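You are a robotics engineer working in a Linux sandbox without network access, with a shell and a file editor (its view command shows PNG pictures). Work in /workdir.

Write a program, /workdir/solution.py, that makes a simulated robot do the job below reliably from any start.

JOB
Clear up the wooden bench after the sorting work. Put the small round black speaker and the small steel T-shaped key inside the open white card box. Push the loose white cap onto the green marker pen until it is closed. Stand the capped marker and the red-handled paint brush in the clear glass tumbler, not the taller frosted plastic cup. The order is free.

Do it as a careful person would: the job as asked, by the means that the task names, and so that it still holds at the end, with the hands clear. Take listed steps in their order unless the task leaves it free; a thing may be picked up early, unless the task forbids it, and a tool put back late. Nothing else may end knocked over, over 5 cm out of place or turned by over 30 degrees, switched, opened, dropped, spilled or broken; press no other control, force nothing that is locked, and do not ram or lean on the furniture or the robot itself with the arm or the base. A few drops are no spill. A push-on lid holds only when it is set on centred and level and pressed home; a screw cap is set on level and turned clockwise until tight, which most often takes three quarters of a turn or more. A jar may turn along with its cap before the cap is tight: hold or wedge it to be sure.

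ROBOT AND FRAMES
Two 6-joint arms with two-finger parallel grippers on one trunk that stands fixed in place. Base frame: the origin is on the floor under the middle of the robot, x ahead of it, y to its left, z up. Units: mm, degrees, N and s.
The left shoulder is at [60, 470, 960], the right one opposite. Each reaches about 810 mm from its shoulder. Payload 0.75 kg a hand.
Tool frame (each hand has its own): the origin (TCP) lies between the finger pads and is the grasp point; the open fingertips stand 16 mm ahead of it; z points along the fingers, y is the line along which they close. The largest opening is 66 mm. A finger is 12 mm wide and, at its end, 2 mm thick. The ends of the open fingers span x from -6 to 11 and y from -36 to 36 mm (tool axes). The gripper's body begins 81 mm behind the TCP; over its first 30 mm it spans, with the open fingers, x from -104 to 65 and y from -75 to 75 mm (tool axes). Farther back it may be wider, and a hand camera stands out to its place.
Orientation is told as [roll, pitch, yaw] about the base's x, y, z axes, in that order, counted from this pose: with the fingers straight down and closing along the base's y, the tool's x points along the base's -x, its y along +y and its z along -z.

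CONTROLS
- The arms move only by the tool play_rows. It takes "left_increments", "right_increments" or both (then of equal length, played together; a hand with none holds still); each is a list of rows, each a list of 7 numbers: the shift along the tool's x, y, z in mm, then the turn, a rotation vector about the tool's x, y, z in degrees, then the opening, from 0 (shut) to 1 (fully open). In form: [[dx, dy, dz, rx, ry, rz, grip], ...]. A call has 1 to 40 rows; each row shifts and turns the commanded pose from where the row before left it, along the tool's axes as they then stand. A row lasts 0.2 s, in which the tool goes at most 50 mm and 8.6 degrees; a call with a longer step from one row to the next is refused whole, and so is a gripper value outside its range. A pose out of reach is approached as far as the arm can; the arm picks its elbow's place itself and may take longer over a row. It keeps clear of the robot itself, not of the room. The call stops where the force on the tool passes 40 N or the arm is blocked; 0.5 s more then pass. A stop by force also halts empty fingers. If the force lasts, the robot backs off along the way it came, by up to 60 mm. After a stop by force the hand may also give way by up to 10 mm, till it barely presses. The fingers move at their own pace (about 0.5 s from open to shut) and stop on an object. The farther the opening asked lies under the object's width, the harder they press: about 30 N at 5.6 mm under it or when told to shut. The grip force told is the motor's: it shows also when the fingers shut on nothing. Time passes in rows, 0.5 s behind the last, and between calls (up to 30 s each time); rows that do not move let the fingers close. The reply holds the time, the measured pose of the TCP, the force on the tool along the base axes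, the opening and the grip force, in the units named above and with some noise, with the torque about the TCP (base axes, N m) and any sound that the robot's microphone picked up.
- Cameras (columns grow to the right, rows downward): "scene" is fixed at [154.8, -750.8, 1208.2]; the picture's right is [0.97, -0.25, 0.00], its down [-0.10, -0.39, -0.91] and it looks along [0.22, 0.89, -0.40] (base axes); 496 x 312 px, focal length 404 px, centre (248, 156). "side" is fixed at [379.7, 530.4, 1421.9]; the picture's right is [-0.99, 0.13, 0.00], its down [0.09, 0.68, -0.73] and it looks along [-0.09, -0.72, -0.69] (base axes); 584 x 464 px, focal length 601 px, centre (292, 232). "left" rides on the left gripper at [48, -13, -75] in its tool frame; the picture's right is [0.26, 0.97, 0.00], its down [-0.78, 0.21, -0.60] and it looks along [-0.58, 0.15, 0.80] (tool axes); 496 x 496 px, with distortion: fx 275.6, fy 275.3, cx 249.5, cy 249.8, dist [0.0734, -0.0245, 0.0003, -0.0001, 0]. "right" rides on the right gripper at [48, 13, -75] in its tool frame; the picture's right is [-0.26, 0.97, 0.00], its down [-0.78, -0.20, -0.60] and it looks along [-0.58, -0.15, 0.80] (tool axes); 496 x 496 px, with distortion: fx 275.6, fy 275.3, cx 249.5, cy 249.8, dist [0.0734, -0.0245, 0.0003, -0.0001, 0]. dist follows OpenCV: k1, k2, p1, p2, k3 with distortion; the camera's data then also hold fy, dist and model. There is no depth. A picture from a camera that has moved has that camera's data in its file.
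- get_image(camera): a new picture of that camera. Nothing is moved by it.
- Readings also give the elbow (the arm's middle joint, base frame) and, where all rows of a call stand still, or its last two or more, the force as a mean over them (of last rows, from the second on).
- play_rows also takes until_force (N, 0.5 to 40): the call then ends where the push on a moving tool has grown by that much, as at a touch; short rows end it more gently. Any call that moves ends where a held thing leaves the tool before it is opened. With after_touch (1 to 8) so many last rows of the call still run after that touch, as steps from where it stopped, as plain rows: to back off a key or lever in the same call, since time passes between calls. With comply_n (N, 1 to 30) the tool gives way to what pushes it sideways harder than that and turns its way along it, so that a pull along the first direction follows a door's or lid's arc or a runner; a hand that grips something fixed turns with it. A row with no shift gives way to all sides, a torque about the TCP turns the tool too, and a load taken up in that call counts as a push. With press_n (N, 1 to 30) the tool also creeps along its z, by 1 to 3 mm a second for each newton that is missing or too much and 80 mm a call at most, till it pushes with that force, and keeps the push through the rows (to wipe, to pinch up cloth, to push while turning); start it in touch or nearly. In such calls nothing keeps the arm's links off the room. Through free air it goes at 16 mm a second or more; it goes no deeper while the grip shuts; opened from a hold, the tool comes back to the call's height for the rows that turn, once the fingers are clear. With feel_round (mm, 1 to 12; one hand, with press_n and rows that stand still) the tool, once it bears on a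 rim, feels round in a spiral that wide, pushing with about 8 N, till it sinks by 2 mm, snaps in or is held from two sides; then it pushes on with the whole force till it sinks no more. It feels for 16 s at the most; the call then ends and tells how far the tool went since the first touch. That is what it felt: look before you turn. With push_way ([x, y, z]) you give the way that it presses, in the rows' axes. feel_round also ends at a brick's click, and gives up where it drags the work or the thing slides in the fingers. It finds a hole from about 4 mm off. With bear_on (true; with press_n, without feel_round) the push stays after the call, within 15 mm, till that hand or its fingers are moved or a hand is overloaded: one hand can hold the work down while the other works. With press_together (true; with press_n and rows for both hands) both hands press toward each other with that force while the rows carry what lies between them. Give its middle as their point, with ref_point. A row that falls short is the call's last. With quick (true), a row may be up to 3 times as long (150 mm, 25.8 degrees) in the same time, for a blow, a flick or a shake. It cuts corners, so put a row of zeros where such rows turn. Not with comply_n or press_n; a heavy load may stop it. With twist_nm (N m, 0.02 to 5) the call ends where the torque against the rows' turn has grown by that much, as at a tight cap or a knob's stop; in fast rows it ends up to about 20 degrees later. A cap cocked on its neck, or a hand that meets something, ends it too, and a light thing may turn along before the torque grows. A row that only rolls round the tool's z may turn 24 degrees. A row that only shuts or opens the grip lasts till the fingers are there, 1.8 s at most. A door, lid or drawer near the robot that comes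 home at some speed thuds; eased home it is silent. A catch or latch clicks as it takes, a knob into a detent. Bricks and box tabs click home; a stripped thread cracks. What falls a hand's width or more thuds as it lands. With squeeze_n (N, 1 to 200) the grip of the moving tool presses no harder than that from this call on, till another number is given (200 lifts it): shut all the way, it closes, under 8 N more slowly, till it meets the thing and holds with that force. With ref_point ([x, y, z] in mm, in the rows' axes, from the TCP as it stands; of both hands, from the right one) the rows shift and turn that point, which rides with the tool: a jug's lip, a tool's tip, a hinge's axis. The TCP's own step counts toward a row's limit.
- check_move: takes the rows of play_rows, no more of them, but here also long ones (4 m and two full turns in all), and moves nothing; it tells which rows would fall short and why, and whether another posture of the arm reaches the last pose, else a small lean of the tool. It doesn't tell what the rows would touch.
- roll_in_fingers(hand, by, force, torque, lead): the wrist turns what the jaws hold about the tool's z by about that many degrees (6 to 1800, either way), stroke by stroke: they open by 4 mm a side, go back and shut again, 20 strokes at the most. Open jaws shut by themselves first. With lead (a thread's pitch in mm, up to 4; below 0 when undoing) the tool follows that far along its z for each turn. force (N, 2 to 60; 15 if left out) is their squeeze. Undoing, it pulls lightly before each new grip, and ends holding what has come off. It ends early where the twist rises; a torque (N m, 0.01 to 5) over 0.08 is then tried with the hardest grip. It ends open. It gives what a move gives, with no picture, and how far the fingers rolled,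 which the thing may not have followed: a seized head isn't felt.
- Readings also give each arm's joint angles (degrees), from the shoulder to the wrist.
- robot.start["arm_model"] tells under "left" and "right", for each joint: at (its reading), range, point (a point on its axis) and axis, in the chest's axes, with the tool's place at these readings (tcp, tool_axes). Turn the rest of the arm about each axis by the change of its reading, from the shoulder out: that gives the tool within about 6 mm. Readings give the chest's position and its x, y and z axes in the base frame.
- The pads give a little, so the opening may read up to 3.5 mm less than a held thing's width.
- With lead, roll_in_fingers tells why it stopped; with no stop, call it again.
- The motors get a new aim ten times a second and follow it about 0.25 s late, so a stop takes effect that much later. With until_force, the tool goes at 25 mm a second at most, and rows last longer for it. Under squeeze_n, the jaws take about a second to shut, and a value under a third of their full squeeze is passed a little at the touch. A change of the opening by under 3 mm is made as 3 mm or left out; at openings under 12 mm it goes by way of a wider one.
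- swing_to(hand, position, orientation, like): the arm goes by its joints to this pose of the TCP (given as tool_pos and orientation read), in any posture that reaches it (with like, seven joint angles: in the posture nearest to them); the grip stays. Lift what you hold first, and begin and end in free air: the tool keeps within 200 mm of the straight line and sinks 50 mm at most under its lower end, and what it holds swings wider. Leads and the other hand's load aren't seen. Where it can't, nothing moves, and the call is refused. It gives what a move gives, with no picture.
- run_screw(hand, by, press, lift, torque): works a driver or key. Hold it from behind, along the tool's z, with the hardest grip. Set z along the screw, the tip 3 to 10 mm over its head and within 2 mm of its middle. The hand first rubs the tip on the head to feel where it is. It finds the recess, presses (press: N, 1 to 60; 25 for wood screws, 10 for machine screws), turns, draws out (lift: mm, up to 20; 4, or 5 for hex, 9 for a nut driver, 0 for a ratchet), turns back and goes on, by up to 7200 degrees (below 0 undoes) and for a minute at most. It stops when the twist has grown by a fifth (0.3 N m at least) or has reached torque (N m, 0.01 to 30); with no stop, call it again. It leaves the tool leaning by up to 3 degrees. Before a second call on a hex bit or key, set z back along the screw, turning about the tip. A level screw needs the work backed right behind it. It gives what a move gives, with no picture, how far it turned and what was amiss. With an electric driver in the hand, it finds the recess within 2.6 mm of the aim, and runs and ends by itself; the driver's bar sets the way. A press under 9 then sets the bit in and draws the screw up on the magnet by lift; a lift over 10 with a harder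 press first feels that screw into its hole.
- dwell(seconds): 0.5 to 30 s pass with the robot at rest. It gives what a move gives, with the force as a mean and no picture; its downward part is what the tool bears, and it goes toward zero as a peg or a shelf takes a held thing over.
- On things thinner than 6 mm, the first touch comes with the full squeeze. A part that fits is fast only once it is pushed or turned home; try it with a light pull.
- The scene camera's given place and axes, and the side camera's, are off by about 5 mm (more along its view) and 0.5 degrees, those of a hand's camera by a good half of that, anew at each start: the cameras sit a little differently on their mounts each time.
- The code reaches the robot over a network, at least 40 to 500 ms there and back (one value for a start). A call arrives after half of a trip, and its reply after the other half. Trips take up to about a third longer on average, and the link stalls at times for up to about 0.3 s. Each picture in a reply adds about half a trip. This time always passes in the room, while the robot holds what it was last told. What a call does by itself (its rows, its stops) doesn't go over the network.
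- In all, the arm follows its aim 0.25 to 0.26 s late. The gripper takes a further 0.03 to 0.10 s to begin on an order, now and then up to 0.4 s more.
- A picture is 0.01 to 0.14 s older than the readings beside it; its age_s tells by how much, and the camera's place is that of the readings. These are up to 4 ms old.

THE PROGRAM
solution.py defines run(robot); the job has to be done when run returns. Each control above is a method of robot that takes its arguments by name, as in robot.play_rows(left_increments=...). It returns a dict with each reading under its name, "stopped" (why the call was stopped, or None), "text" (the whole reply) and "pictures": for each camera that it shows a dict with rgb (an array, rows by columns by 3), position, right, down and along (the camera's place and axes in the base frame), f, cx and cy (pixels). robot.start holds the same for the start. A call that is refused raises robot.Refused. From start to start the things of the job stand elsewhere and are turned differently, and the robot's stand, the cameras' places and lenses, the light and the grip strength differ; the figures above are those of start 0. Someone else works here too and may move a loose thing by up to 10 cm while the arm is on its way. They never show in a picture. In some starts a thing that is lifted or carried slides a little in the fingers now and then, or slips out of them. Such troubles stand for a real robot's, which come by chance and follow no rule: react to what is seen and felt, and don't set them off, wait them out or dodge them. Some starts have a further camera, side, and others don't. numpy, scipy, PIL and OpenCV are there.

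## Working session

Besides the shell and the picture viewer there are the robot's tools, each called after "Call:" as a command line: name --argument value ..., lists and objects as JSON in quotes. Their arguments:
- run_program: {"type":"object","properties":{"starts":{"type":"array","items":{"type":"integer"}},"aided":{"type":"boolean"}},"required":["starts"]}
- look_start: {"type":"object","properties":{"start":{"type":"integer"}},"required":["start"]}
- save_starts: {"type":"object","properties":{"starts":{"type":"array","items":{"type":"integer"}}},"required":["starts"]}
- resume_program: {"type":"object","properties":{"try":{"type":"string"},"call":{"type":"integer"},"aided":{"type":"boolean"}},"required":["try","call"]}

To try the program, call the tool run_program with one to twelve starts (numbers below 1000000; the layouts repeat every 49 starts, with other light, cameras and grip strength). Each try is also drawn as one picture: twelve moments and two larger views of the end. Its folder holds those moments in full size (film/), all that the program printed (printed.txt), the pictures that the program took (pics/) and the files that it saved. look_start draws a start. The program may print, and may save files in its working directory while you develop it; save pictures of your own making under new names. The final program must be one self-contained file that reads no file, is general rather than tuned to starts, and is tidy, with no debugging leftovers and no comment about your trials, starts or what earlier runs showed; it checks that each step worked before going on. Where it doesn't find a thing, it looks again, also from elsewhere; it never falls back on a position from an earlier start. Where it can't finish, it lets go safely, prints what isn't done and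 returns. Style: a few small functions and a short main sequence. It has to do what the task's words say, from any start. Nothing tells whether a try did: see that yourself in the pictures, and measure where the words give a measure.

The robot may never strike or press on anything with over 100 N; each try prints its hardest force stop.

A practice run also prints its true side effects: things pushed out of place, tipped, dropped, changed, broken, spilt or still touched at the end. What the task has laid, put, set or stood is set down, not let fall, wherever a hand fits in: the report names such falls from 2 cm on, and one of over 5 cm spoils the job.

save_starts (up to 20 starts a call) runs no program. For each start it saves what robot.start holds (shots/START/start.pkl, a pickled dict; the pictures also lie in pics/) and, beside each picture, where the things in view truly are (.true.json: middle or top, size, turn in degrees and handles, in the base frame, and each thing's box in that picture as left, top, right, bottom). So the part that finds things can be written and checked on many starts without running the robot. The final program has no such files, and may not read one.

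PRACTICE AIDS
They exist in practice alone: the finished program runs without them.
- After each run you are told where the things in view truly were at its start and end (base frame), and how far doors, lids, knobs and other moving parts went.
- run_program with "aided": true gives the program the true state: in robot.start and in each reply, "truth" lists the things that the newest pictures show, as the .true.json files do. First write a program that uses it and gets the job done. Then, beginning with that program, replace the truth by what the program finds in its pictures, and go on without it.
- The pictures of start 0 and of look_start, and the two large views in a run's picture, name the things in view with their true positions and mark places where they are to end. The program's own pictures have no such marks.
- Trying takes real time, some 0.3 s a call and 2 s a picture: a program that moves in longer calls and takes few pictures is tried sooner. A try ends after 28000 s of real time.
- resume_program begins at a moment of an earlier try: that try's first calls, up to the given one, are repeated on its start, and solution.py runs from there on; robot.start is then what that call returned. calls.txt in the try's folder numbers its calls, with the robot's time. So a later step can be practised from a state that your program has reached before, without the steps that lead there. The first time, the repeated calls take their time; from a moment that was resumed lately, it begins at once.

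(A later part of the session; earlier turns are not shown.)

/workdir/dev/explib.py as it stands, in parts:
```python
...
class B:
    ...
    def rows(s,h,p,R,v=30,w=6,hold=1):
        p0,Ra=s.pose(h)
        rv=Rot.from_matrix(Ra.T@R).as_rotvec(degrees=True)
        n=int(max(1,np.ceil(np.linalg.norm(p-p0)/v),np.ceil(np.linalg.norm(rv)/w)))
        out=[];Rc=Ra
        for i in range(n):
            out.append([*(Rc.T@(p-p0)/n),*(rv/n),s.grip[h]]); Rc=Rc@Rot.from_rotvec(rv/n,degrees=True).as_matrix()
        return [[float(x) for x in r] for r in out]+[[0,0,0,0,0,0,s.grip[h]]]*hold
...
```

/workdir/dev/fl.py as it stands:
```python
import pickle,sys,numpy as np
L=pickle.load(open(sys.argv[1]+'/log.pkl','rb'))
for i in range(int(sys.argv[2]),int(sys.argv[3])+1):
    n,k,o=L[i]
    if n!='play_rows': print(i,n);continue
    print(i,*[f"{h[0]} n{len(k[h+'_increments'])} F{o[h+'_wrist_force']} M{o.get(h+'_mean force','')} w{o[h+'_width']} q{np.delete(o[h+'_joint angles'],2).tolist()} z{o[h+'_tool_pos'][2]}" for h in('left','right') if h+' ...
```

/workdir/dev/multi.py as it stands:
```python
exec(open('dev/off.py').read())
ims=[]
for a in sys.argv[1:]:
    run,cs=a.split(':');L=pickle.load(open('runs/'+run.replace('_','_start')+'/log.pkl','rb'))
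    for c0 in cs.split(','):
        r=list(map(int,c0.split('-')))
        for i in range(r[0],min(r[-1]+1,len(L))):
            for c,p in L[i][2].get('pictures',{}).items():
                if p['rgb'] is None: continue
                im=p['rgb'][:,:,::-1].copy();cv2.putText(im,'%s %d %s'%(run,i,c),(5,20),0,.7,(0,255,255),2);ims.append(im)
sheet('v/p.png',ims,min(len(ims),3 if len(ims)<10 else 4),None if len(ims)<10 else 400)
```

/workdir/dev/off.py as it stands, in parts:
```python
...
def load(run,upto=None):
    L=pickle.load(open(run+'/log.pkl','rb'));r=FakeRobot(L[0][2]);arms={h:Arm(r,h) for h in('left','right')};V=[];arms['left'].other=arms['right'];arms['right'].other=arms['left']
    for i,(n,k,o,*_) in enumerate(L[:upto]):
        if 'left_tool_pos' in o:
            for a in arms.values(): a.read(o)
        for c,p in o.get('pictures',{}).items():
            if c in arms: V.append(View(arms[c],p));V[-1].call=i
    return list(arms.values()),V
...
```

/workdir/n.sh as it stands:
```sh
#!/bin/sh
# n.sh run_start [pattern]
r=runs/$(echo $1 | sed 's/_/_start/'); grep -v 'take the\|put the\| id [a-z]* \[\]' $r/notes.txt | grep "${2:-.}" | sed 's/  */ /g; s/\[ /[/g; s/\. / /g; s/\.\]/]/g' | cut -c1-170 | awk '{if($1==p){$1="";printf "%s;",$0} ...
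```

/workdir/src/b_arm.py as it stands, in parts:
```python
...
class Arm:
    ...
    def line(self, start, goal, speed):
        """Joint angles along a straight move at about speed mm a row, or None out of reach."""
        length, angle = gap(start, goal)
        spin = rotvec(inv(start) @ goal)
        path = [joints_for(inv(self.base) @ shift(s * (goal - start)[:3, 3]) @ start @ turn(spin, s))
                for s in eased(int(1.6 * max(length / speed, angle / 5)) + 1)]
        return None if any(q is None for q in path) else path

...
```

Call:
run_program --starts '[18,20,21,22,23,25]'

```text
start 18: the program ran to its end; ended at 609 s after 208 calls; force stops 0; side effects: none; picture: runs/020_start18/film.png
truly, at the start (base frame, mm): small black speaker middle [284.0, -402.0, 742.0], turned -6.0 degrees; white card insert top [413.0, -465.0, 736.0], turned -113.0 degrees; small steel t key middle [250.0, -478.0, 738.0], turned -121.0 degrees; green marker middle [262.0, -297.0, 743.0], turned -45.0 degrees; glass tumbler middle [481.0, -297.0, 780.0], turned -135.0 degrees; narrow red paint brush middle [437.0, -140.0, 741.0], turned 47.0 degrees; white card insert middle [413.0, -465.0, 763.0], turned -113.0 degrees; frosted plastic cup middle [529.0, -373.0, 797.0], turned -135.0 degrees; black trim bar middle [318.0, -559.0, 741.0], turned -45.0 degrees; marker cap middle [352.0, -207.0, 752.0], turned -135.0 degrees; red perfume bottle middle [247.0, -631.0, 749.0], turned -10.0 degrees; pale grey light switch middle [124.0, -551.0, 740.0], turned -118.0 degrees; perfume bottle sprayer middle [297.0, -639.0, 749.0], slid to -0.0 (shut 0.0, open 2.0)
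truly, at the end (base frame, mm): small black speaker middle [408.0, -464.0, 748.0], turned -135.0 degrees; white card insert top [413.0, -465.0, 736.0], turned -113.0 degrees; small steel t key middle [419.0, -455.0, 742.0], turned -110.0 degrees; green marker middle [498.0, -291.0, 801.0], turned 93.0 degrees; glass tumbler middle [481.0, -297.0, 780.0], turned -135.0 degrees; narrow red paint brush middle [474.0, -317.0, 818.0], turned -99.0 degrees; marker cap middle [499.0, -291.0, 853.0], turned -133.0 degrees; white card insert middle [413.0, -465.0, 763.0], turned -113.0 degrees; frosted plastic cup middle [529.0, -373.0, 797.0], turned -135.0 degrees; black trim bar middle [318.0, -559.0, 741.0], turned -45.0 degrees; pale grey light switch middle [124.0, -551.0, 740.0], turned -118.0 degrees; red perfume bottle middle [247.0, -631.0, 749.0], turned -10.0 degrees; perfume bottle sprayer middle [297.0, -639.0, 749.0], slid to -0.0 (shut 0.0, open 2.0); black webbing strap middle [91.0, -569.0, 743.0], its own corners [[-1.0, -657.0, 735.0], [106.0, -538.0, 747.0], [109.0, -508.0, 741.0], [-17.0, -631.0, 735.0]], 88% lying open; blue bottle opener middle [179.0, -663.0, 736.0], turned 165.0 degrees
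truly, parts that move: perfume bottle sprayer slides from 0 (shut) to 2 (open) mm: -0 at the start, -0 to -0 on the way, -0 at the end

start 20: the program ran to its end; ended at 673 s after 213 calls; force stops 0; side effects: none; picture: runs/020_start20/film.png
truly, at the start (base frame, mm): small black speaker middle [413.0, -138.0, 742.0], turned -113.0 degrees; white card insert top [505.0, 13.0, 736.0], turned -148.0 degrees; small steel t key middle [493.0, -105.0, 738.0], turned 8.0 degrees; green marker middle [395.0, 25.0, 743.0], turned 0.0 degrees; glass tumbler middle [550.0, 180.0, 780.0], turned -90.0 degrees; narrow red paint brush middle [475.0, 220.0, 741.0], turned 110.0 degrees; white card insert middle [505.0, 13.0, 763.0], turned -148.0 degrees; pale grey light switch middle [477.0, -252.0, 740.0], turned -73.0 degrees; marker cap middle [395.0, 152.0, 752.0], turned -90.0 degrees; black webbing strap middle [466.0, -288.0, 743.0], its own corners [[464.0, -415.0, 735.0], [456.0, -255.0, 747.0], [437.0, -232.0, 741.0], [434.0, -408.0, 735.0]], 88% lying open; black trim bar middle [620.0, -120.0, 741.0], turned 0.0 degrees; red perfume bottle middle [621.0, -221.0, 749.0], turned 35.0 degrees; blue bottle opener middle [596.0, -293.0, 736.0], turned -150.0 degrees; perfume bottle sprayer middle [662.0, -192.0, 749.0], slid to -0.0 (shut 0.0, open 2.0)
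truly, at the end (base frame, mm): small black speaker middle [528.0, 43.0, 749.0], turned 58.0 degrees; white card insert top [507.0, 15.0, 736.0], turned -148.0 degrees; small steel t key middle [494.0, 13.0, 742.0], turned 20.0 degrees; green marker middle [525.0, 177.0, 801.0], turned 25.0 degrees; glass tumbler middle [550.0, 180.0, 780.0], turned -90.0 degrees; narrow red paint brush middle [576.0, 189.0, 822.0], turned 18.0 degrees; marker cap middle [523.0, 180.0, 853.0], turned -97.0 degrees; black webbing strap middle [466.0, -288.0, 743.0], its own corners [[464.0, -415.0, 735.0], [456.0, -255.0, 747.0], [437.0, -232.0, 741.0], [434.0, -408.0, 735.0]], 88% lying open; black power adapter middle [501.0, -489.0, 749.0], turned 176.0 degrees; pale grey light switch middle [477.0, -252.0, 740.0], turned -73.0 degrees; blue plastic clip middle [524.0, -531.0, 744.0], turned -178.0 degrees; black three-way socket wrench middle [565.0, 335.0, 742.0], turned -90.0 degrees; big led bulb middle [570.0, -433.0, 765.0], turned -76.0 degrees; round yellow sticker middle [518.0, -594.0, 762.0], its own corners [[505.0, -585.0, 762.0], [509.0, -607.0, 762.0], [535.0, -602.0, 762.0], [531.0, -580.0, 762.0]], 100% lying open; white power adapter middle [518.0, -593.0, 748.0], turned -79.0 degrees
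truly, parts that move: perfume bottle sprayer slides from 0 (shut) to 2 (open) mm: -0 at the start, -0 to -0 on the way, -0 at the end
98 TROUBLE the fingers missed the speaker
111 TROUBLE the speaker was not where it had been seen

start 21: the program ran to its end; ended at 547 s after 192 calls; force stops 0; side effects: none; picture: runs/020_start21/film.png
truly, at the start (base frame, mm): small black speaker middle [421.0, -194.0, 742.0], turned -177.0 degrees; white card insert top [604.0, -145.0, 736.0], turned 92.0 degrees; small steel t key middle [445.0, -293.0, 738.0], turned -135.0 degrees; green marker middle [345.0, -125.0, 743.0], turned 0.0 degrees; glass tumbler middle [500.0, 30.0, 780.0], turned -90.0 degrees; narrow red paint brush middle [425.0, 69.0, 741.0], turned 110.0 degrees; marker cap middle [345.0, 2.0, 752.0], turned -90.0 degrees; pale grey light switch middle [427.0, -402.0, 740.0], turned -73.0 degrees; black webbing strap middle [416.0, -438.0, 743.0], its own corners [[414.0, -566.0, 735.0], [406.0, -405.0, 747.0], [387.0, -382.0, 741.0], [384.0, -559.0, 735.0]], 88% lying open; black trim bar middle [570.0, -270.0, 741.0], turned 0.0 degrees; red perfume bottle middle [571.0, -371.0, 749.0], turned 35.0 degrees; frosted plastic cup middle [588.0, 10.0, 797.0], turned -90.0 degrees; white card insert middle [604.0, -145.0, 763.0], turned 92.0 degrees; perfume bottle sprayer middle [612.0, -342.0, 749.0], slid to -0.0 (shut 0.0, open 2.0); black three-way socket wrench middle [515.0, 185.0, 742.0], turned -90.0 degrees; blue bottle opener middle [545.0, -443.0, 736.0], turned -150.0 degrees
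truly, at the end (base frame, mm): small black speaker middle [613.0, -149.0, 748.0], turned -78.0 degrees; white card insert top [604.0, -145.0, 736.0], turned 92.0 degrees; small steel t key middle [624.0, -157.0, 742.0], turned 95.0 degrees; green marker middle [488.0, 52.0, 801.0], turned 159.0 degrees; glass tumbler middle [500.0, 30.0, 780.0], turned -90.0 degrees; narrow red paint brush middle [508.0, 3.0, 823.0], turned -71.0 degrees; black webbing strap middle [416.0, -438.0, 743.0], its own corners [[414.0, -566.0, 735.0], [406.0, -405.0, 747.0], [387.0, -382.0, 741.0], [384.0, -559.0, 735.0]], 88% lying open; pale grey light switch middle [427.0, -402.0, 740.0], turned -73.0 degrees; red perfume bottle middle [571.0, -371.0, 749.0], turned 35.0 degrees; blue bottle opener middle [545.0, -443.0, 736.0], turned -150.0 degrees; black three-way socket wrench middle [515.0, 185.0, 742.0], turned -90.0 degrees; big led bulb middle [520.0, -583.0, 765.0], turned -76.0 degrees; marker cap middle [484.0, 51.0, 853.0], turned 84.0 degrees; black power adapter middle [451.0, -639.0, 749.0], turned 176.0 degrees; black trim bar middle [570.0, -270.0, 741.0], turned 0.0 degrees; perfume bottle sprayer middle [612.0, -342.0, 749.0], slid to -0.0 (shut 0.0, open 2.0)
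truly, parts that move: perfume bottle sprayer slides from 0 (shut) to 2 (open) mm: -0 at the start, -0 to -0 on the way, -0 at the end

start 22: the program ran to its end; ended at 536 s after 195 calls; force stops 0; side effects: none; picture: runs/020_start22/film.png
truly, at the start (base frame, mm): small black speaker middle [361.0, -197.0, 742.0], turned 67.0 degrees; white card insert top [486.0, -14.0, 736.0], turned 75.0 degrees; small steel t key middle [433.0, -138.0, 738.0], turned -85.0 degrees; green marker middle [345.0, -25.0, 743.0], turned 0.0 degrees; glass tumbler middle [500.0, 130.0, 780.0], turned -90.0 degrees; narrow red paint brush middle [387.0, 142.0, 741.0], turned 91.0 degrees; marker cap middle [345.0, 102.0, 752.0], turned -90.0 degrees; white card insert middle [486.0, -14.0, 763.0], turned 75.0 degrees; frosted plastic cup middle [588.0, 110.0, 797.0], turned -90.0 degrees; pale grey light switch middle [427.0, -302.0, 740.0], turned -73.0 degrees; black webbing strap middle [416.0, -338.0, 743.0], its own corners [[414.0, -465.0, 735.0], [406.0, -305.0, 747.0], [387.0, -282.0, 741.0], [384.0, -458.0, 735.0]], 88% lying open; black trim bar middle [570.0, -170.0, 741.0], turned 0.0 degrees; black three-way socket wrench middle [515.0, 285.0, 742.0], turned -90.0 degrees; red perfume bottle middle [571.0, -271.0, 749.0], turned 35.0 degrees; perfume bottle sprayer middle [612.0, -242.0, 749.0], slid to -0.0 (shut 0.0, open 2.0); blue bottle opener middle [546.0, -343.0, 736.0], turned -150.0 degrees
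truly, at the end (base frame, mm): small black speaker middle [501.0, 1.0, 746.0], turned 77.0 degrees; white card insert top [485.0, -17.0, 736.0], turned 75.0 degrees; small steel t key middle [479.0, -36.0, 742.0], turned 77.0 degrees; green marker middle [483.0, 140.0, 800.0], turned -134.0 degrees; glass tumbler middle [500.0, 130.0, 780.0], turned -90.0 degrees; narrow red paint brush middle [514.0, 145.0, 818.0], turned 49.0 degrees; black webbing strap middle [416.0, -338.0, 743.0], its own corners [[414.0, -465.0, 735.0], [406.0, -305.0, 747.0], [387.0, -282.0, 741.0], [384.0, -458.0, 735.0]], 88% lying open; pale grey light switch middle [427.0, -302.0, 740.0], turned -73.0 degrees; marker cap middle [484.0, 141.0, 853.0], turned -135.0 degrees; black power adapter middle [451.0, -539.0, 749.0], turned 176.0 degrees; black three-way socket wrench middle [515.0, 285.0, 742.0], turned -90.0 degrees; big led bulb middle [520.0, -483.0, 765.0], turned -76.0 degrees; blue plastic clip middle [474.0, -581.0, 744.0], turned -178.0 degrees; blue bottle opener middle [546.0, -343.0, 736.0], turned -150.0 degrees; red perfume bottle middle [571.0, -271.0, 749.0], turned 35.0 degrees; white power adapter middle [468.0, -643.0, 748.0], turned -79.0 degrees
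truly, parts that move: perfume bottle sprayer slides from 0 (shut) to 2 (open) mm: -0 at the start, -0 to -0 on the way, -0 at the end
172 TROUBLE the brush was not where it had been seen

start 23: the program ran to its end; ended at 550 s after 190 calls; force stops 0; side effects: none; picture: runs/020_start23/film.png
truly, at the start (base frame, mm): small black speaker middle [384.0, -137.0, 742.0], turned -73.0 degrees; white card insert top [556.0, -54.0, 736.0], turned -64.0 degrees; small steel t key middle [457.0, -89.0, 738.0], turned -105.0 degrees; green marker middle [345.0, -25.0, 743.0], turned 0.0 degrees; glass tumbler middle [500.0, 130.0, 780.0], turned -90.0 degrees; narrow red paint brush middle [413.0, 61.0, 741.0], turned 83.0 degrees; marker cap middle [345.0, 102.0, 752.0], turned -90.0 degrees; pale grey light switch middle [427.0, -302.0, 740.0], turned -73.0 degrees; black webbing strap middle [416.0, -338.0, 743.0], its own corners [[414.0, -466.0, 735.0], [406.0, -305.0, 747.0], [387.0, -282.0, 741.0], [384.0, -459.0, 735.0]], 88% lying open; frosted plastic cup middle [588.0, 110.0, 797.0], turned -90.0 degrees; black three-way socket wrench middle [515.0, 285.0, 742.0], turned -90.0 degrees; white card insert middle [556.0, -54.0, 763.0], turned -64.0 degrees; black trim bar middle [570.0, -170.0, 741.0], turned 0.0 degrees; red perfume bottle middle [571.0, -271.0, 749.0], turned 35.0 degrees; blue bottle opener middle [545.0, -343.0, 736.0], turned -150.0 degrees; perfume bottle sprayer middle [612.0, -242.0, 749.0], slid to -0.0 (shut 0.0, open 2.0)
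truly, at the end (base frame, mm): small black speaker middle [560.0, -35.0, 753.0], turned 1.0 degrees; white card insert top [555.0, -55.0, 736.0], turned -64.0 degrees; small steel t key middle [578.0, -52.0, 742.0], turned 123.0 degrees; green marker middle [475.0, 123.0, 801.0], turned -117.0 degrees; glass tumbler middle [500.0, 130.0, 780.0], turned -90.0 degrees; narrow red paint brush middle [525.0, 141.0, 823.0], turned 18.0 degrees; black webbing strap middle [416.0, -338.0, 743.0], its own corners [[414.0, -466.0, 735.0], [406.0, -305.0, 747.0], [387.0, -282.0, 741.0], [384.0, -459.0, 735.0]], 88% lying open; pale grey light switch middle [427.0, -302.0, 740.0], turned -73.0 degrees; marker cap middle [472.0, 122.0, 853.0], turned -28.0 degrees; black power adapter middle [451.0, -539.0, 749.0], turned 176.0 degrees; big led bulb middle [520.0, -483.0, 765.0], turned -76.0 degrees; black three-way socket wrench middle [515.0, 285.0, 742.0], turned -90.0 degrees; blue plastic clip middle [473.0, -581.0, 744.0], turned -178.0 degrees; blue bottle opener middle [545.0, -343.0, 736.0], turned -150.0 degrees; red perfume bottle middle [571.0, -271.0, 749.0], turned 35.0 degrees; white power adapter middle [468.0, -643.0, 748.0], turned -79.0 degrees
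truly, parts that move: perfume bottle sprayer slides from 0 (shut) to 2 (open) mm: -0 at the start, -0 to -0 on the way, -0 at the end

start 25: the program ran to its end; ended at 554 s after 186 calls; force stops 0; side effects: t key was dropped, not set down; picture: runs/020_start25/film.png
truly, at the start (base frame, mm): small black speaker middle [409.0, -204.0, 742.0], turned -175.0 degrees; white card insert top [561.0, -78.0, 736.0], turned -48.0 degrees; small steel t key middle [425.0, -70.0, 738.0], turned -128.0 degrees; green marker middle [345.0, -25.0, 743.0], turned 0.0 degrees; glass tumbler middle [434.0, 118.0, 780.0], turned -46.0 degrees; narrow red paint brush middle [381.0, 276.0, 741.0], turned -103.0 degrees; marker cap middle [345.0, 102.0, 752.0], turned -90.0 degrees; frosted plastic cup middle [588.0, 110.0, 797.0], turned -90.0 degrees; black three-way socket wrench middle [515.0, 285.0, 742.0], turned -90.0 degrees; pale grey light switch middle [427.0, -302.0, 740.0], turned -73.0 degrees; white card insert middle [561.0, -78.0, 763.0], turned -48.0 degrees; black webbing strap middle [416.0, -338.0, 743.0], its own corners [[414.0, -466.0, 735.0], [406.0, -305.0, 747.0], [387.0, -282.0, 741.0], [384.0, -459.0, 735.0]], 88% lying open
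truly, at the end (base frame, mm): small black speaker middle [572.0, -82.0, 749.0], turned -78.0 degrees; white card insert top [560.0, -78.0, 736.0], turned -47.0 degrees; small steel t key middle [544.0, -64.0, 740.0], turned 147.0 degrees; green marker middle [412.0, 126.0, 801.0], turned -158.0 degrees; glass tumbler middle [434.0, 118.0, 780.0], turned -46.0 degrees; narrow red paint brush middle [453.0, 130.0, 818.0], turned 32.0 degrees; black webbing strap middle [416.0, -338.0, 743.0], its own corners [[414.0, -466.0, 735.0], [406.0, -305.0, 747.0], [387.0, -282.0, 741.0], [384.0, -459.0, 735.0]], 88% lying open; marker cap middle [412.0, 128.0, 853.0], turned -161.0 degrees; pale grey light switch middle [427.0, -302.0, 740.0], turned -73.0 degrees; black power adapter middle [451.0, -539.0, 749.0], turned 176.0 degrees; big led bulb middle [520.0, -483.0, 765.0], turned -76.0 degrees; black three-way socket wrench middle [515.0, 285.0, 742.0], turned -90.0 degrees; blue plastic clip middle [473.0, -581.0, 744.0], turned -178.0 degrees; blue bottle opener middle [545.0, -343.0, 736.0], turned -150.0 degrees; red perfume bottle middle [571.0, -271.0, 749.0], turned 35.0 degrees; white power adapter middle [468.0, -643.0, 748.0], turned -79.0 degrees
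truly, parts that move: perfume bottle sprayer slides from 0 (shut) to 2 (open) mm: -0 at the start, -0 to -0 on the way, -0 at the end
78 TROUBLE the key slipped out of the right hand
```

```bash
cd /workdir; ./n.sh 020_25 | cut -c1-900; python dev/fl.py runs/020_start25 69 80 | cut -c1-220; cat runs/020_start25/printed.txt | head; ls runs/020_start25; python dev/multi.py 020_25:69-84; grep "put the key\|take the key" runs/020_start25/notes.txt; ./n.sh 020_18
```

```text
 |67 id marker [0.54, 0.31]; id brush [0.64]; id box [0.29]; id tumbler [0.58]; id cup [0.07, 0.04]; id speaker [0.84]; id cap [0.65]; id key [0.27]; |69 look key 0.97 [0.2 0.2]; |74 at [-1.2 -0.3 -0 ]; |75 width 4.7 5.2; |77 load key 0.74 [2.2 4.2] 30; |78 TROUBLE the key slipped out of the right hand; |80 look box 0.98 [1.4 0.8]; inside key 0.49 [7 17 -5] 83; |82 look speaker 1.0 [0.5 1.7]; |85 at [-0.5 0.5 1.3]; |86 width 35.6 40.0; |88 load speaker 0.95 [2.3 3.8] 2; |90 look box 0.89 [0.3 0.2]; load speaker 0.99 [1.6 0.5] 2; |92 put [0.6 1.2 3.3]; |93 put [0.7 0.3 -0.3]; |94 put [-1.9 -2.1 -2 ]; |95 look box 1.0 [0.1 0 ]; |99 look box 0.97 [0.4 0 ]; inside speaker 1.0 [-18 -11 -2] 16; |101 look marker 0.99 [0.1 0.3]; |105 at [-0 -0.1 0.9]; |106 width 15.5 17.0; |108 load marker 0.96 [1.3 0.8] 2; |111 look cap 0.94 [0.1 1.4]; |115 at [-0.2 -1.4 0.6]; |116 width 17.7 17.0; |118 load ca
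69 get_image
70 r n7 F[3.4, 4.3, 4.6] M w29.1 q[48.5, 50.9, 66.9, -3.1, 62.9, -4.8] z763.6  
71 r n5 F[2.1, 3.8, 4.8] M w29.1 q[48.4, 51.3, 67.8, -2.8, 60.9, -5.0] z755.8  
72 r n2 F[-16.1, -18.2, 3.5] M w29.1 q[48.3, 51.8, 67.4, -2.4, 61.5, -5.0] z752.4  
73 r n2 F[-2.5, -3.7, -7.1] M w29.1 q[48.3, 51.8, 67.3, -2.6, 61.2, -4.8] z753.2  
74 r n4 F[-5.3, -6.6, 6.7] M w28.8 q[48.3, 52.1, 67.4, -2.6, 60.5, -5.0] z749.8  
75 r n5 F[7.4, 8.9, 8.7] M[5.16, 6.55, 8.66] w4.7 q[48.5, 52.1, 67.4, -2.5, 60.5, -5.0] z749.6  
76 r n10 F[15.4, 16.8, -5.3] M w4.7 q[48.5, 41.2, 77.4, -2.7, 61.8, -4.6] z802.9  
77 get_image
78 r n27 F[-5.6, -5.7, -1.1] M w0.0 q[41.6, 50.6, 51.0, -4.4, 65.5, 69.9] z850.0 stopped in row 22 (right hand): the held thing left the tool; the commanded pose is now the measured one 
79 r n7 F[20.7, 20.9, -2.1] M w0.0 q[45.4, 44.2, 60.3, -17.1, 60.6, 62.7] z873.2  
80 get_image
78 TROUBLE the key slipped out of the right hand
cal.pkl
calls.txt
film
film.png
log.pkl
notes.txt
pics
printed.txt
solution.py
things.pkl
67 take the key [  8. 232.   0.   0.] 0.0
67 put the key in the box [ 16.  14.   0. 186. -20.  -4.] 22.4
67 take the key [ 8. 93. 24. -4.] 13.3
67 put the key in the box [  4.   0.  -2. 359. -21.  -0.] 13.9
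77 put the key in the box [ 20.   2.   1. 179. -19.   1.] 25.3
 |68 id marker [0.43, 0.22]; id brush [0.64]; id box [0.18]; id tumbler [0.42]; id cup [0.06]; id speaker [0.84]; id cap [0.6]; id key [0.18]; |70 look key 0.75 [2.7 3.7]; |76 at [-1.2 -1.8 0.3]; |77 width 4.9 5.2; |79 load key 0.7 [1.2 9 ] 30; |81 look box 0.98 [1.5 0.3]; load key 0.73 [1.3 2.1] 30; |83 put [-0.1 -0.4 0.4]; |84 put [0 0.3 -0.7]; |85 put [-1 -0.7 -0.6]; |86 unseen box; |90 look box 0.98 [0.3 0.3]; inside key 0.86 [14 2 -3] 88; |92 look speaker 1.0 [0 0.3]; |97 at [0.9 -0.1 1.1]; |98 width 36.6 40.0; |100 load speaker 0.9 [2.8 4 ] 2; |103 look box 0.7 [0.3 0.1]; load speaker 0.96 [3.6 0.5] 2; |105 put [0.9 0.3 0.7]; |106 put [0.3 0.3 0.1]; |107 put [-0.9 -0.1 2 ]; |108 look box 0.87 [3.9 0 ]; |112 look box 0.97 [4.6 0.1]; inside speaker 0.95 [-1 7 7] 1; |114 look marker 0.97 [0.4 0 ]; |117 at [-1.1 -0.4 1.4]; |118 width 15.8 17.0; |120 load marker 0.91 [1.6 2 ] 2; bring the hands together [-33 246 112 47 83 159 124] 31.0; |123 load marker 0.86 [1.4 1.3] 2; |127 width 13.9 17.0; |130 load marker 0.86 [1.7 1.2] 2; |134 look cap 1.0 [0.2 0.3]; |137 at [1.1 0.6 2.4]; |138 width 16.0 17.0; |140 load cap 0.99 [1.3 0.6] 2; bring the hands together [-37 255 138 -66 46 -57 120] 21.4; |145 load marker 0.79 [1.2 2 ] 2; across 0.85 1.5; load cap 0.97 [1.3 1.2] 2; across 0.95 0.5; |148 load marker 0.84 [1.9 0.3] 2; across 0.73 1.7; load cap 0.99 [1.1 1.7] 2; across 0.91 1.2; |162 enter [-20, -19, -17, -14, -10, -10, -7, -7, -6, -3, -2, -2, -1, 4, 8] [-0.5 0 ]; |165 press snap 10.0/11.9/11/9/ 12.5/11.9/16/13/ 15.0/12.9/19/15/snap [-0.7 -0.3 12.9] 23.3 13.4 16.0; |172 look tumbler 0.8 [0.8 0.2]; load capped marker 0.96 [1.9 2 ] 2; |174 put [-0.4 -0.3 0.8]; |175 put [-0.3 0.9 1 ]; |176 put [-0.8 -0.6 -0 ]; |177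 look tumbler 0.97 [0.4 0.8]; |182 look tumbler 0.91 [0.7 1 ]; |184 look tumbler 0.9 [1.1 0.5]; inside capped marker 0.97 [-0 12 13] 13; |186 look brush 0.96 [0.2 0.2]; |190 at [-0.3 -0.7 1.4]; |191 width 29.8 31.4; |193 load brush 0.9 [0.6 0.4] 2; |195 unseen tumbler; load brush 0.91 [1.9 1.2] 2; |197 put [-0.1 1.1 -0.6]; |198 put [1 -1.7 0.4]; |199 put [-0.6 1.8 -1 ]; |200 look tumbler 0.8 [2.8 1.3]; |205 look tumbler 0.75 [3.6 1.6]; |207 look tumbler 0.79 [1.4 4.3]; inside brush 0.47 [-11 16 13] 31;
```

View /workdir/v/p.png

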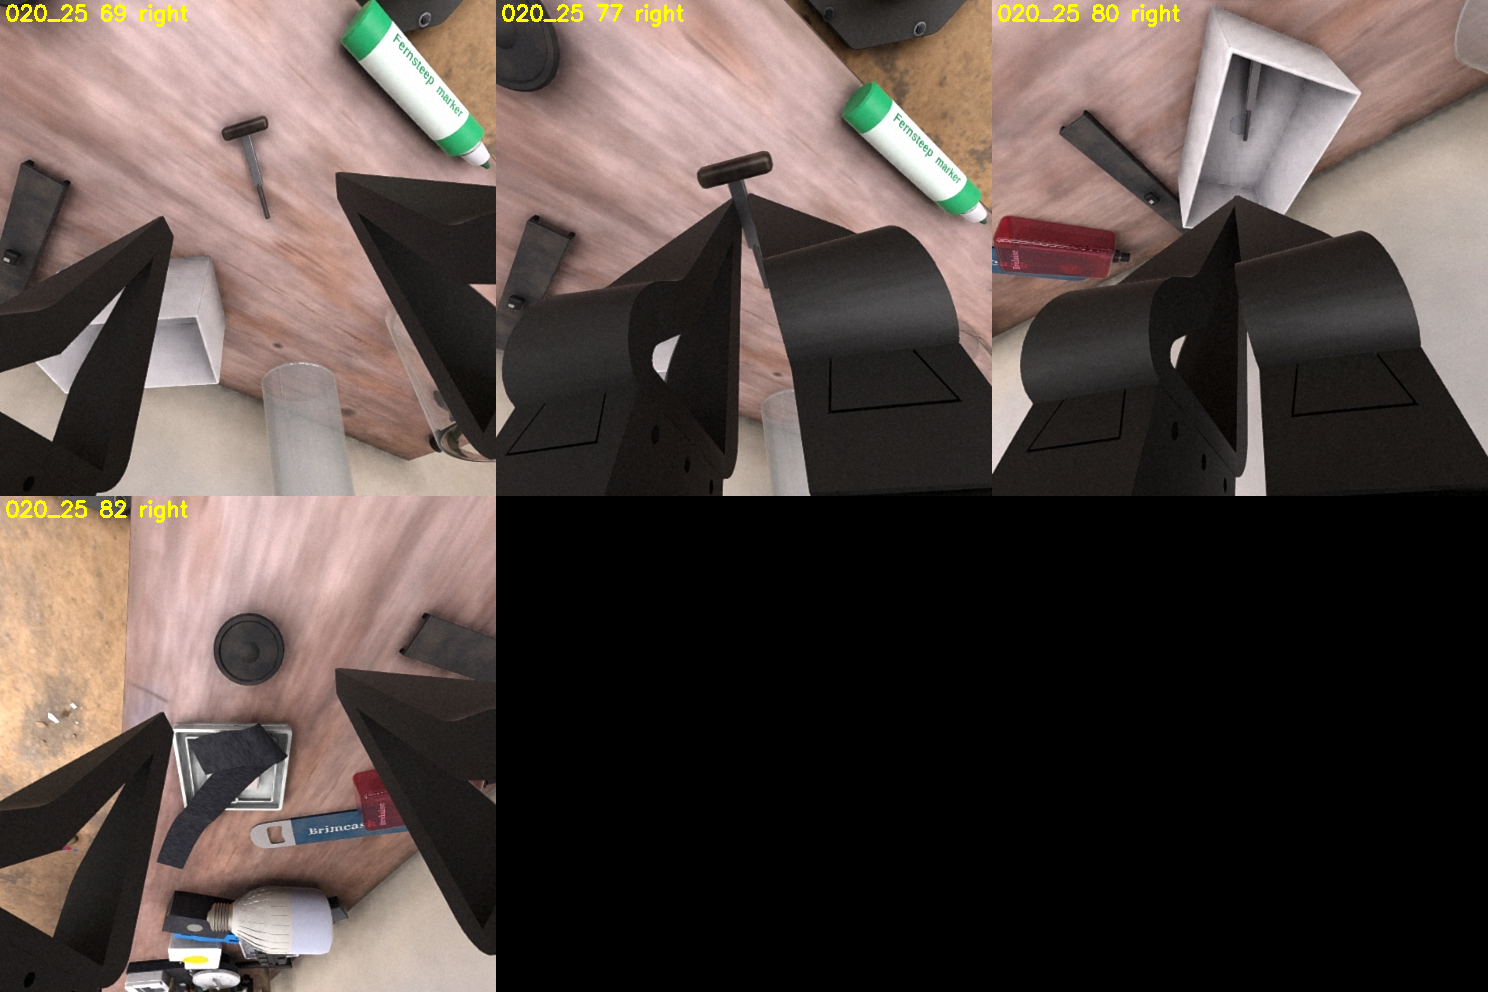

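```bash
cd /workdir && cat > dev/slips.py <<'E'
import pickle,glob,sys,os
for d in sorted(glob.glob('runs/%s*/log.pkl'%(sys.argv[1] if len(sys.argv)>1 else ''))):
    try: L=pickle.load(open(d,'rb'))
    except Exception as e: continue
    last={}
    for i,(n,k,o,*_) in enumerate(L):
        if n!='play_rows': continue
        if o.get('stopped') and 'left the tool' in o['stopped']:
            h='left' if 'left hand' in o['stopped'] else 'right'
            print(d[5:-8],i,o['stopped'][:32],'of',len(k[h+'_increments']),'z',o[h+'_tool_pos'][2],'width before',last.get(h),'t',o['clock'],o.get('heard'))
        for h in('left','right'): last[h]=(o[h+'_width'],o[h+'_gripper_force'],o[h+'_tool_pos'][2])
E
python dev/slips.py; grep -h "load [a-z ]* [01]\.[0-9]* \[ *\([5-9]\|[1-9][0-9]\)\." runs/01[5-9]*/notes.txt runs/02*/notes.txt -H | cut -c6-80
```

```text
017_start12 176 stopped in row 33 (left hand): t of 34 z 953.6 width before (14.4, 26.9, 807.2) t 537.8 None
019_start13 178 stopped in row 8 (left hand): th of 9 z 799.0 width before (29.6, 32.6, 753.8) t 536.0 None
019_start17 194 stopped in row 8 (left hand): th of 8 z 911.9 width before (29.7, 27.6, 1039.6) t 532.0 None
019_start17 212 stopped in row 9 (left hand): th of 9 z 801.5 width before (29.7, 27.8, 754.2) t 566.4 None
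020_start25 78 stopped in row 22 (right hand):  of 27 z 850.0 width before (4.7, 31.8, 802.9) t 267.5 None
015_start2/notes.txt:139 load cap 0.59 [5.5 1.1]
016_start10/notes.txt:93 load cap 0.9 [6.5 8. ]
016_start5/notes.txt:86 load cap 0.99 [6.  0.8]
017_start1/notes.txt:173 load brush 0.17 [17.2  8.6]
017_start3/notes.txt:188 load brush 0.8 [6.4 1.7]
018_start2/notes.txt:138 load cap 0.78 [6.3 3.9] 2
018_start7/notes.txt:104 load key 0.46 [9.7 5.6] 30
018_start7/notes.txt:107 load key 0.68 [20.6 34.7] 30
018_start7/notes.txt:138 load key 0.74 [7.6 0.6] 30
019_start17/notes.txt:184 load brush 0.66 [11.6  3.7] 30
019_start17/notes.txt:419 load brush 0.55 [6.4 1.5] 30
019_start17/notes.txt:421 load brush 0.69 [11.1  9.3] 30
020_start22/notes.txt:75 load key 0.81 [5.  0.6] 2
```

```bash
cd /workdir && cat > dev/creep.py <<'E'
import pickle,sys,cv2,numpy as np,re
name=sys.argv[1];rows=[]
for r in sys.argv[2:]:
    d='runs/'+r.replace('_','_start');L=pickle.load(open(d+'/log.pkl','rb'))
    N=[l.split() for l in open(d+'/notes.txt')]
    c=[int(l[0]) for l in N if l[1]=='load' and l[2]==name];ims=[];i=c[0]
    hand=list(L[i][2]['pictures'])[0];g=max(j for j in range(i) if L[j][0]=='play_rows' and L[j][2][hand+'_width']>L[i-1][2][hand+'_width']+3)+1
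    while len(ims)<3:
        n,k,o=L[i]
        if n=='play_rows':
            t=o['clock']-L[g][2]['clock']
            if o[hand+'_width']>L[g][2][hand+'_width']+3 or o[hand+'_width']<1: break
        elif hand in o['pictures']:
            t=L[i-1][2]['clock']-L[g][2]['clock'];im=o['pictures'][hand]['rgb'][130:310,190:310,::-1];im=cv2.resize((255*(im/255)**.6).astype('u1'),None,fx=2,fy=2,interpolation=cv2.INTER_CUBIC)
            for y in range(0,360,40): cv2.line(im,(0,y),(240,y),(0,255,255),1)
            cv2.putText(im,'%s %.0fs'%(r,t),(5,15),0,.5,(0,0,255),1);ims.append(im)
        i+=1
    while len(ims)<3: ims.append(ims[0]*0)
    rows.append(np.hstack(ims))
if len(rows)%2: rows.append(rows[0]*0)
cv2.imwrite('v/p.png',np.vstack([np.hstack(rows[i:i+2]) for i in range(0,len(rows),2)]))
E
python dev/creep.py key 020_25 020_23 020_22 020_21 019_16 019_17 019_15 020_20; grep -n "^7[4-9]\|^ *7[4-9]" runs/020_start25/calls.txt | cut -c1-150
```

```text
74:74 251.2 s play_rows
75:75 253.2 s play_rows
76:76 256.0 s play_rows
77:77 256.2 s get_image
78:78 267.5 s play_rows
79:79 269.7 s play_rows
```

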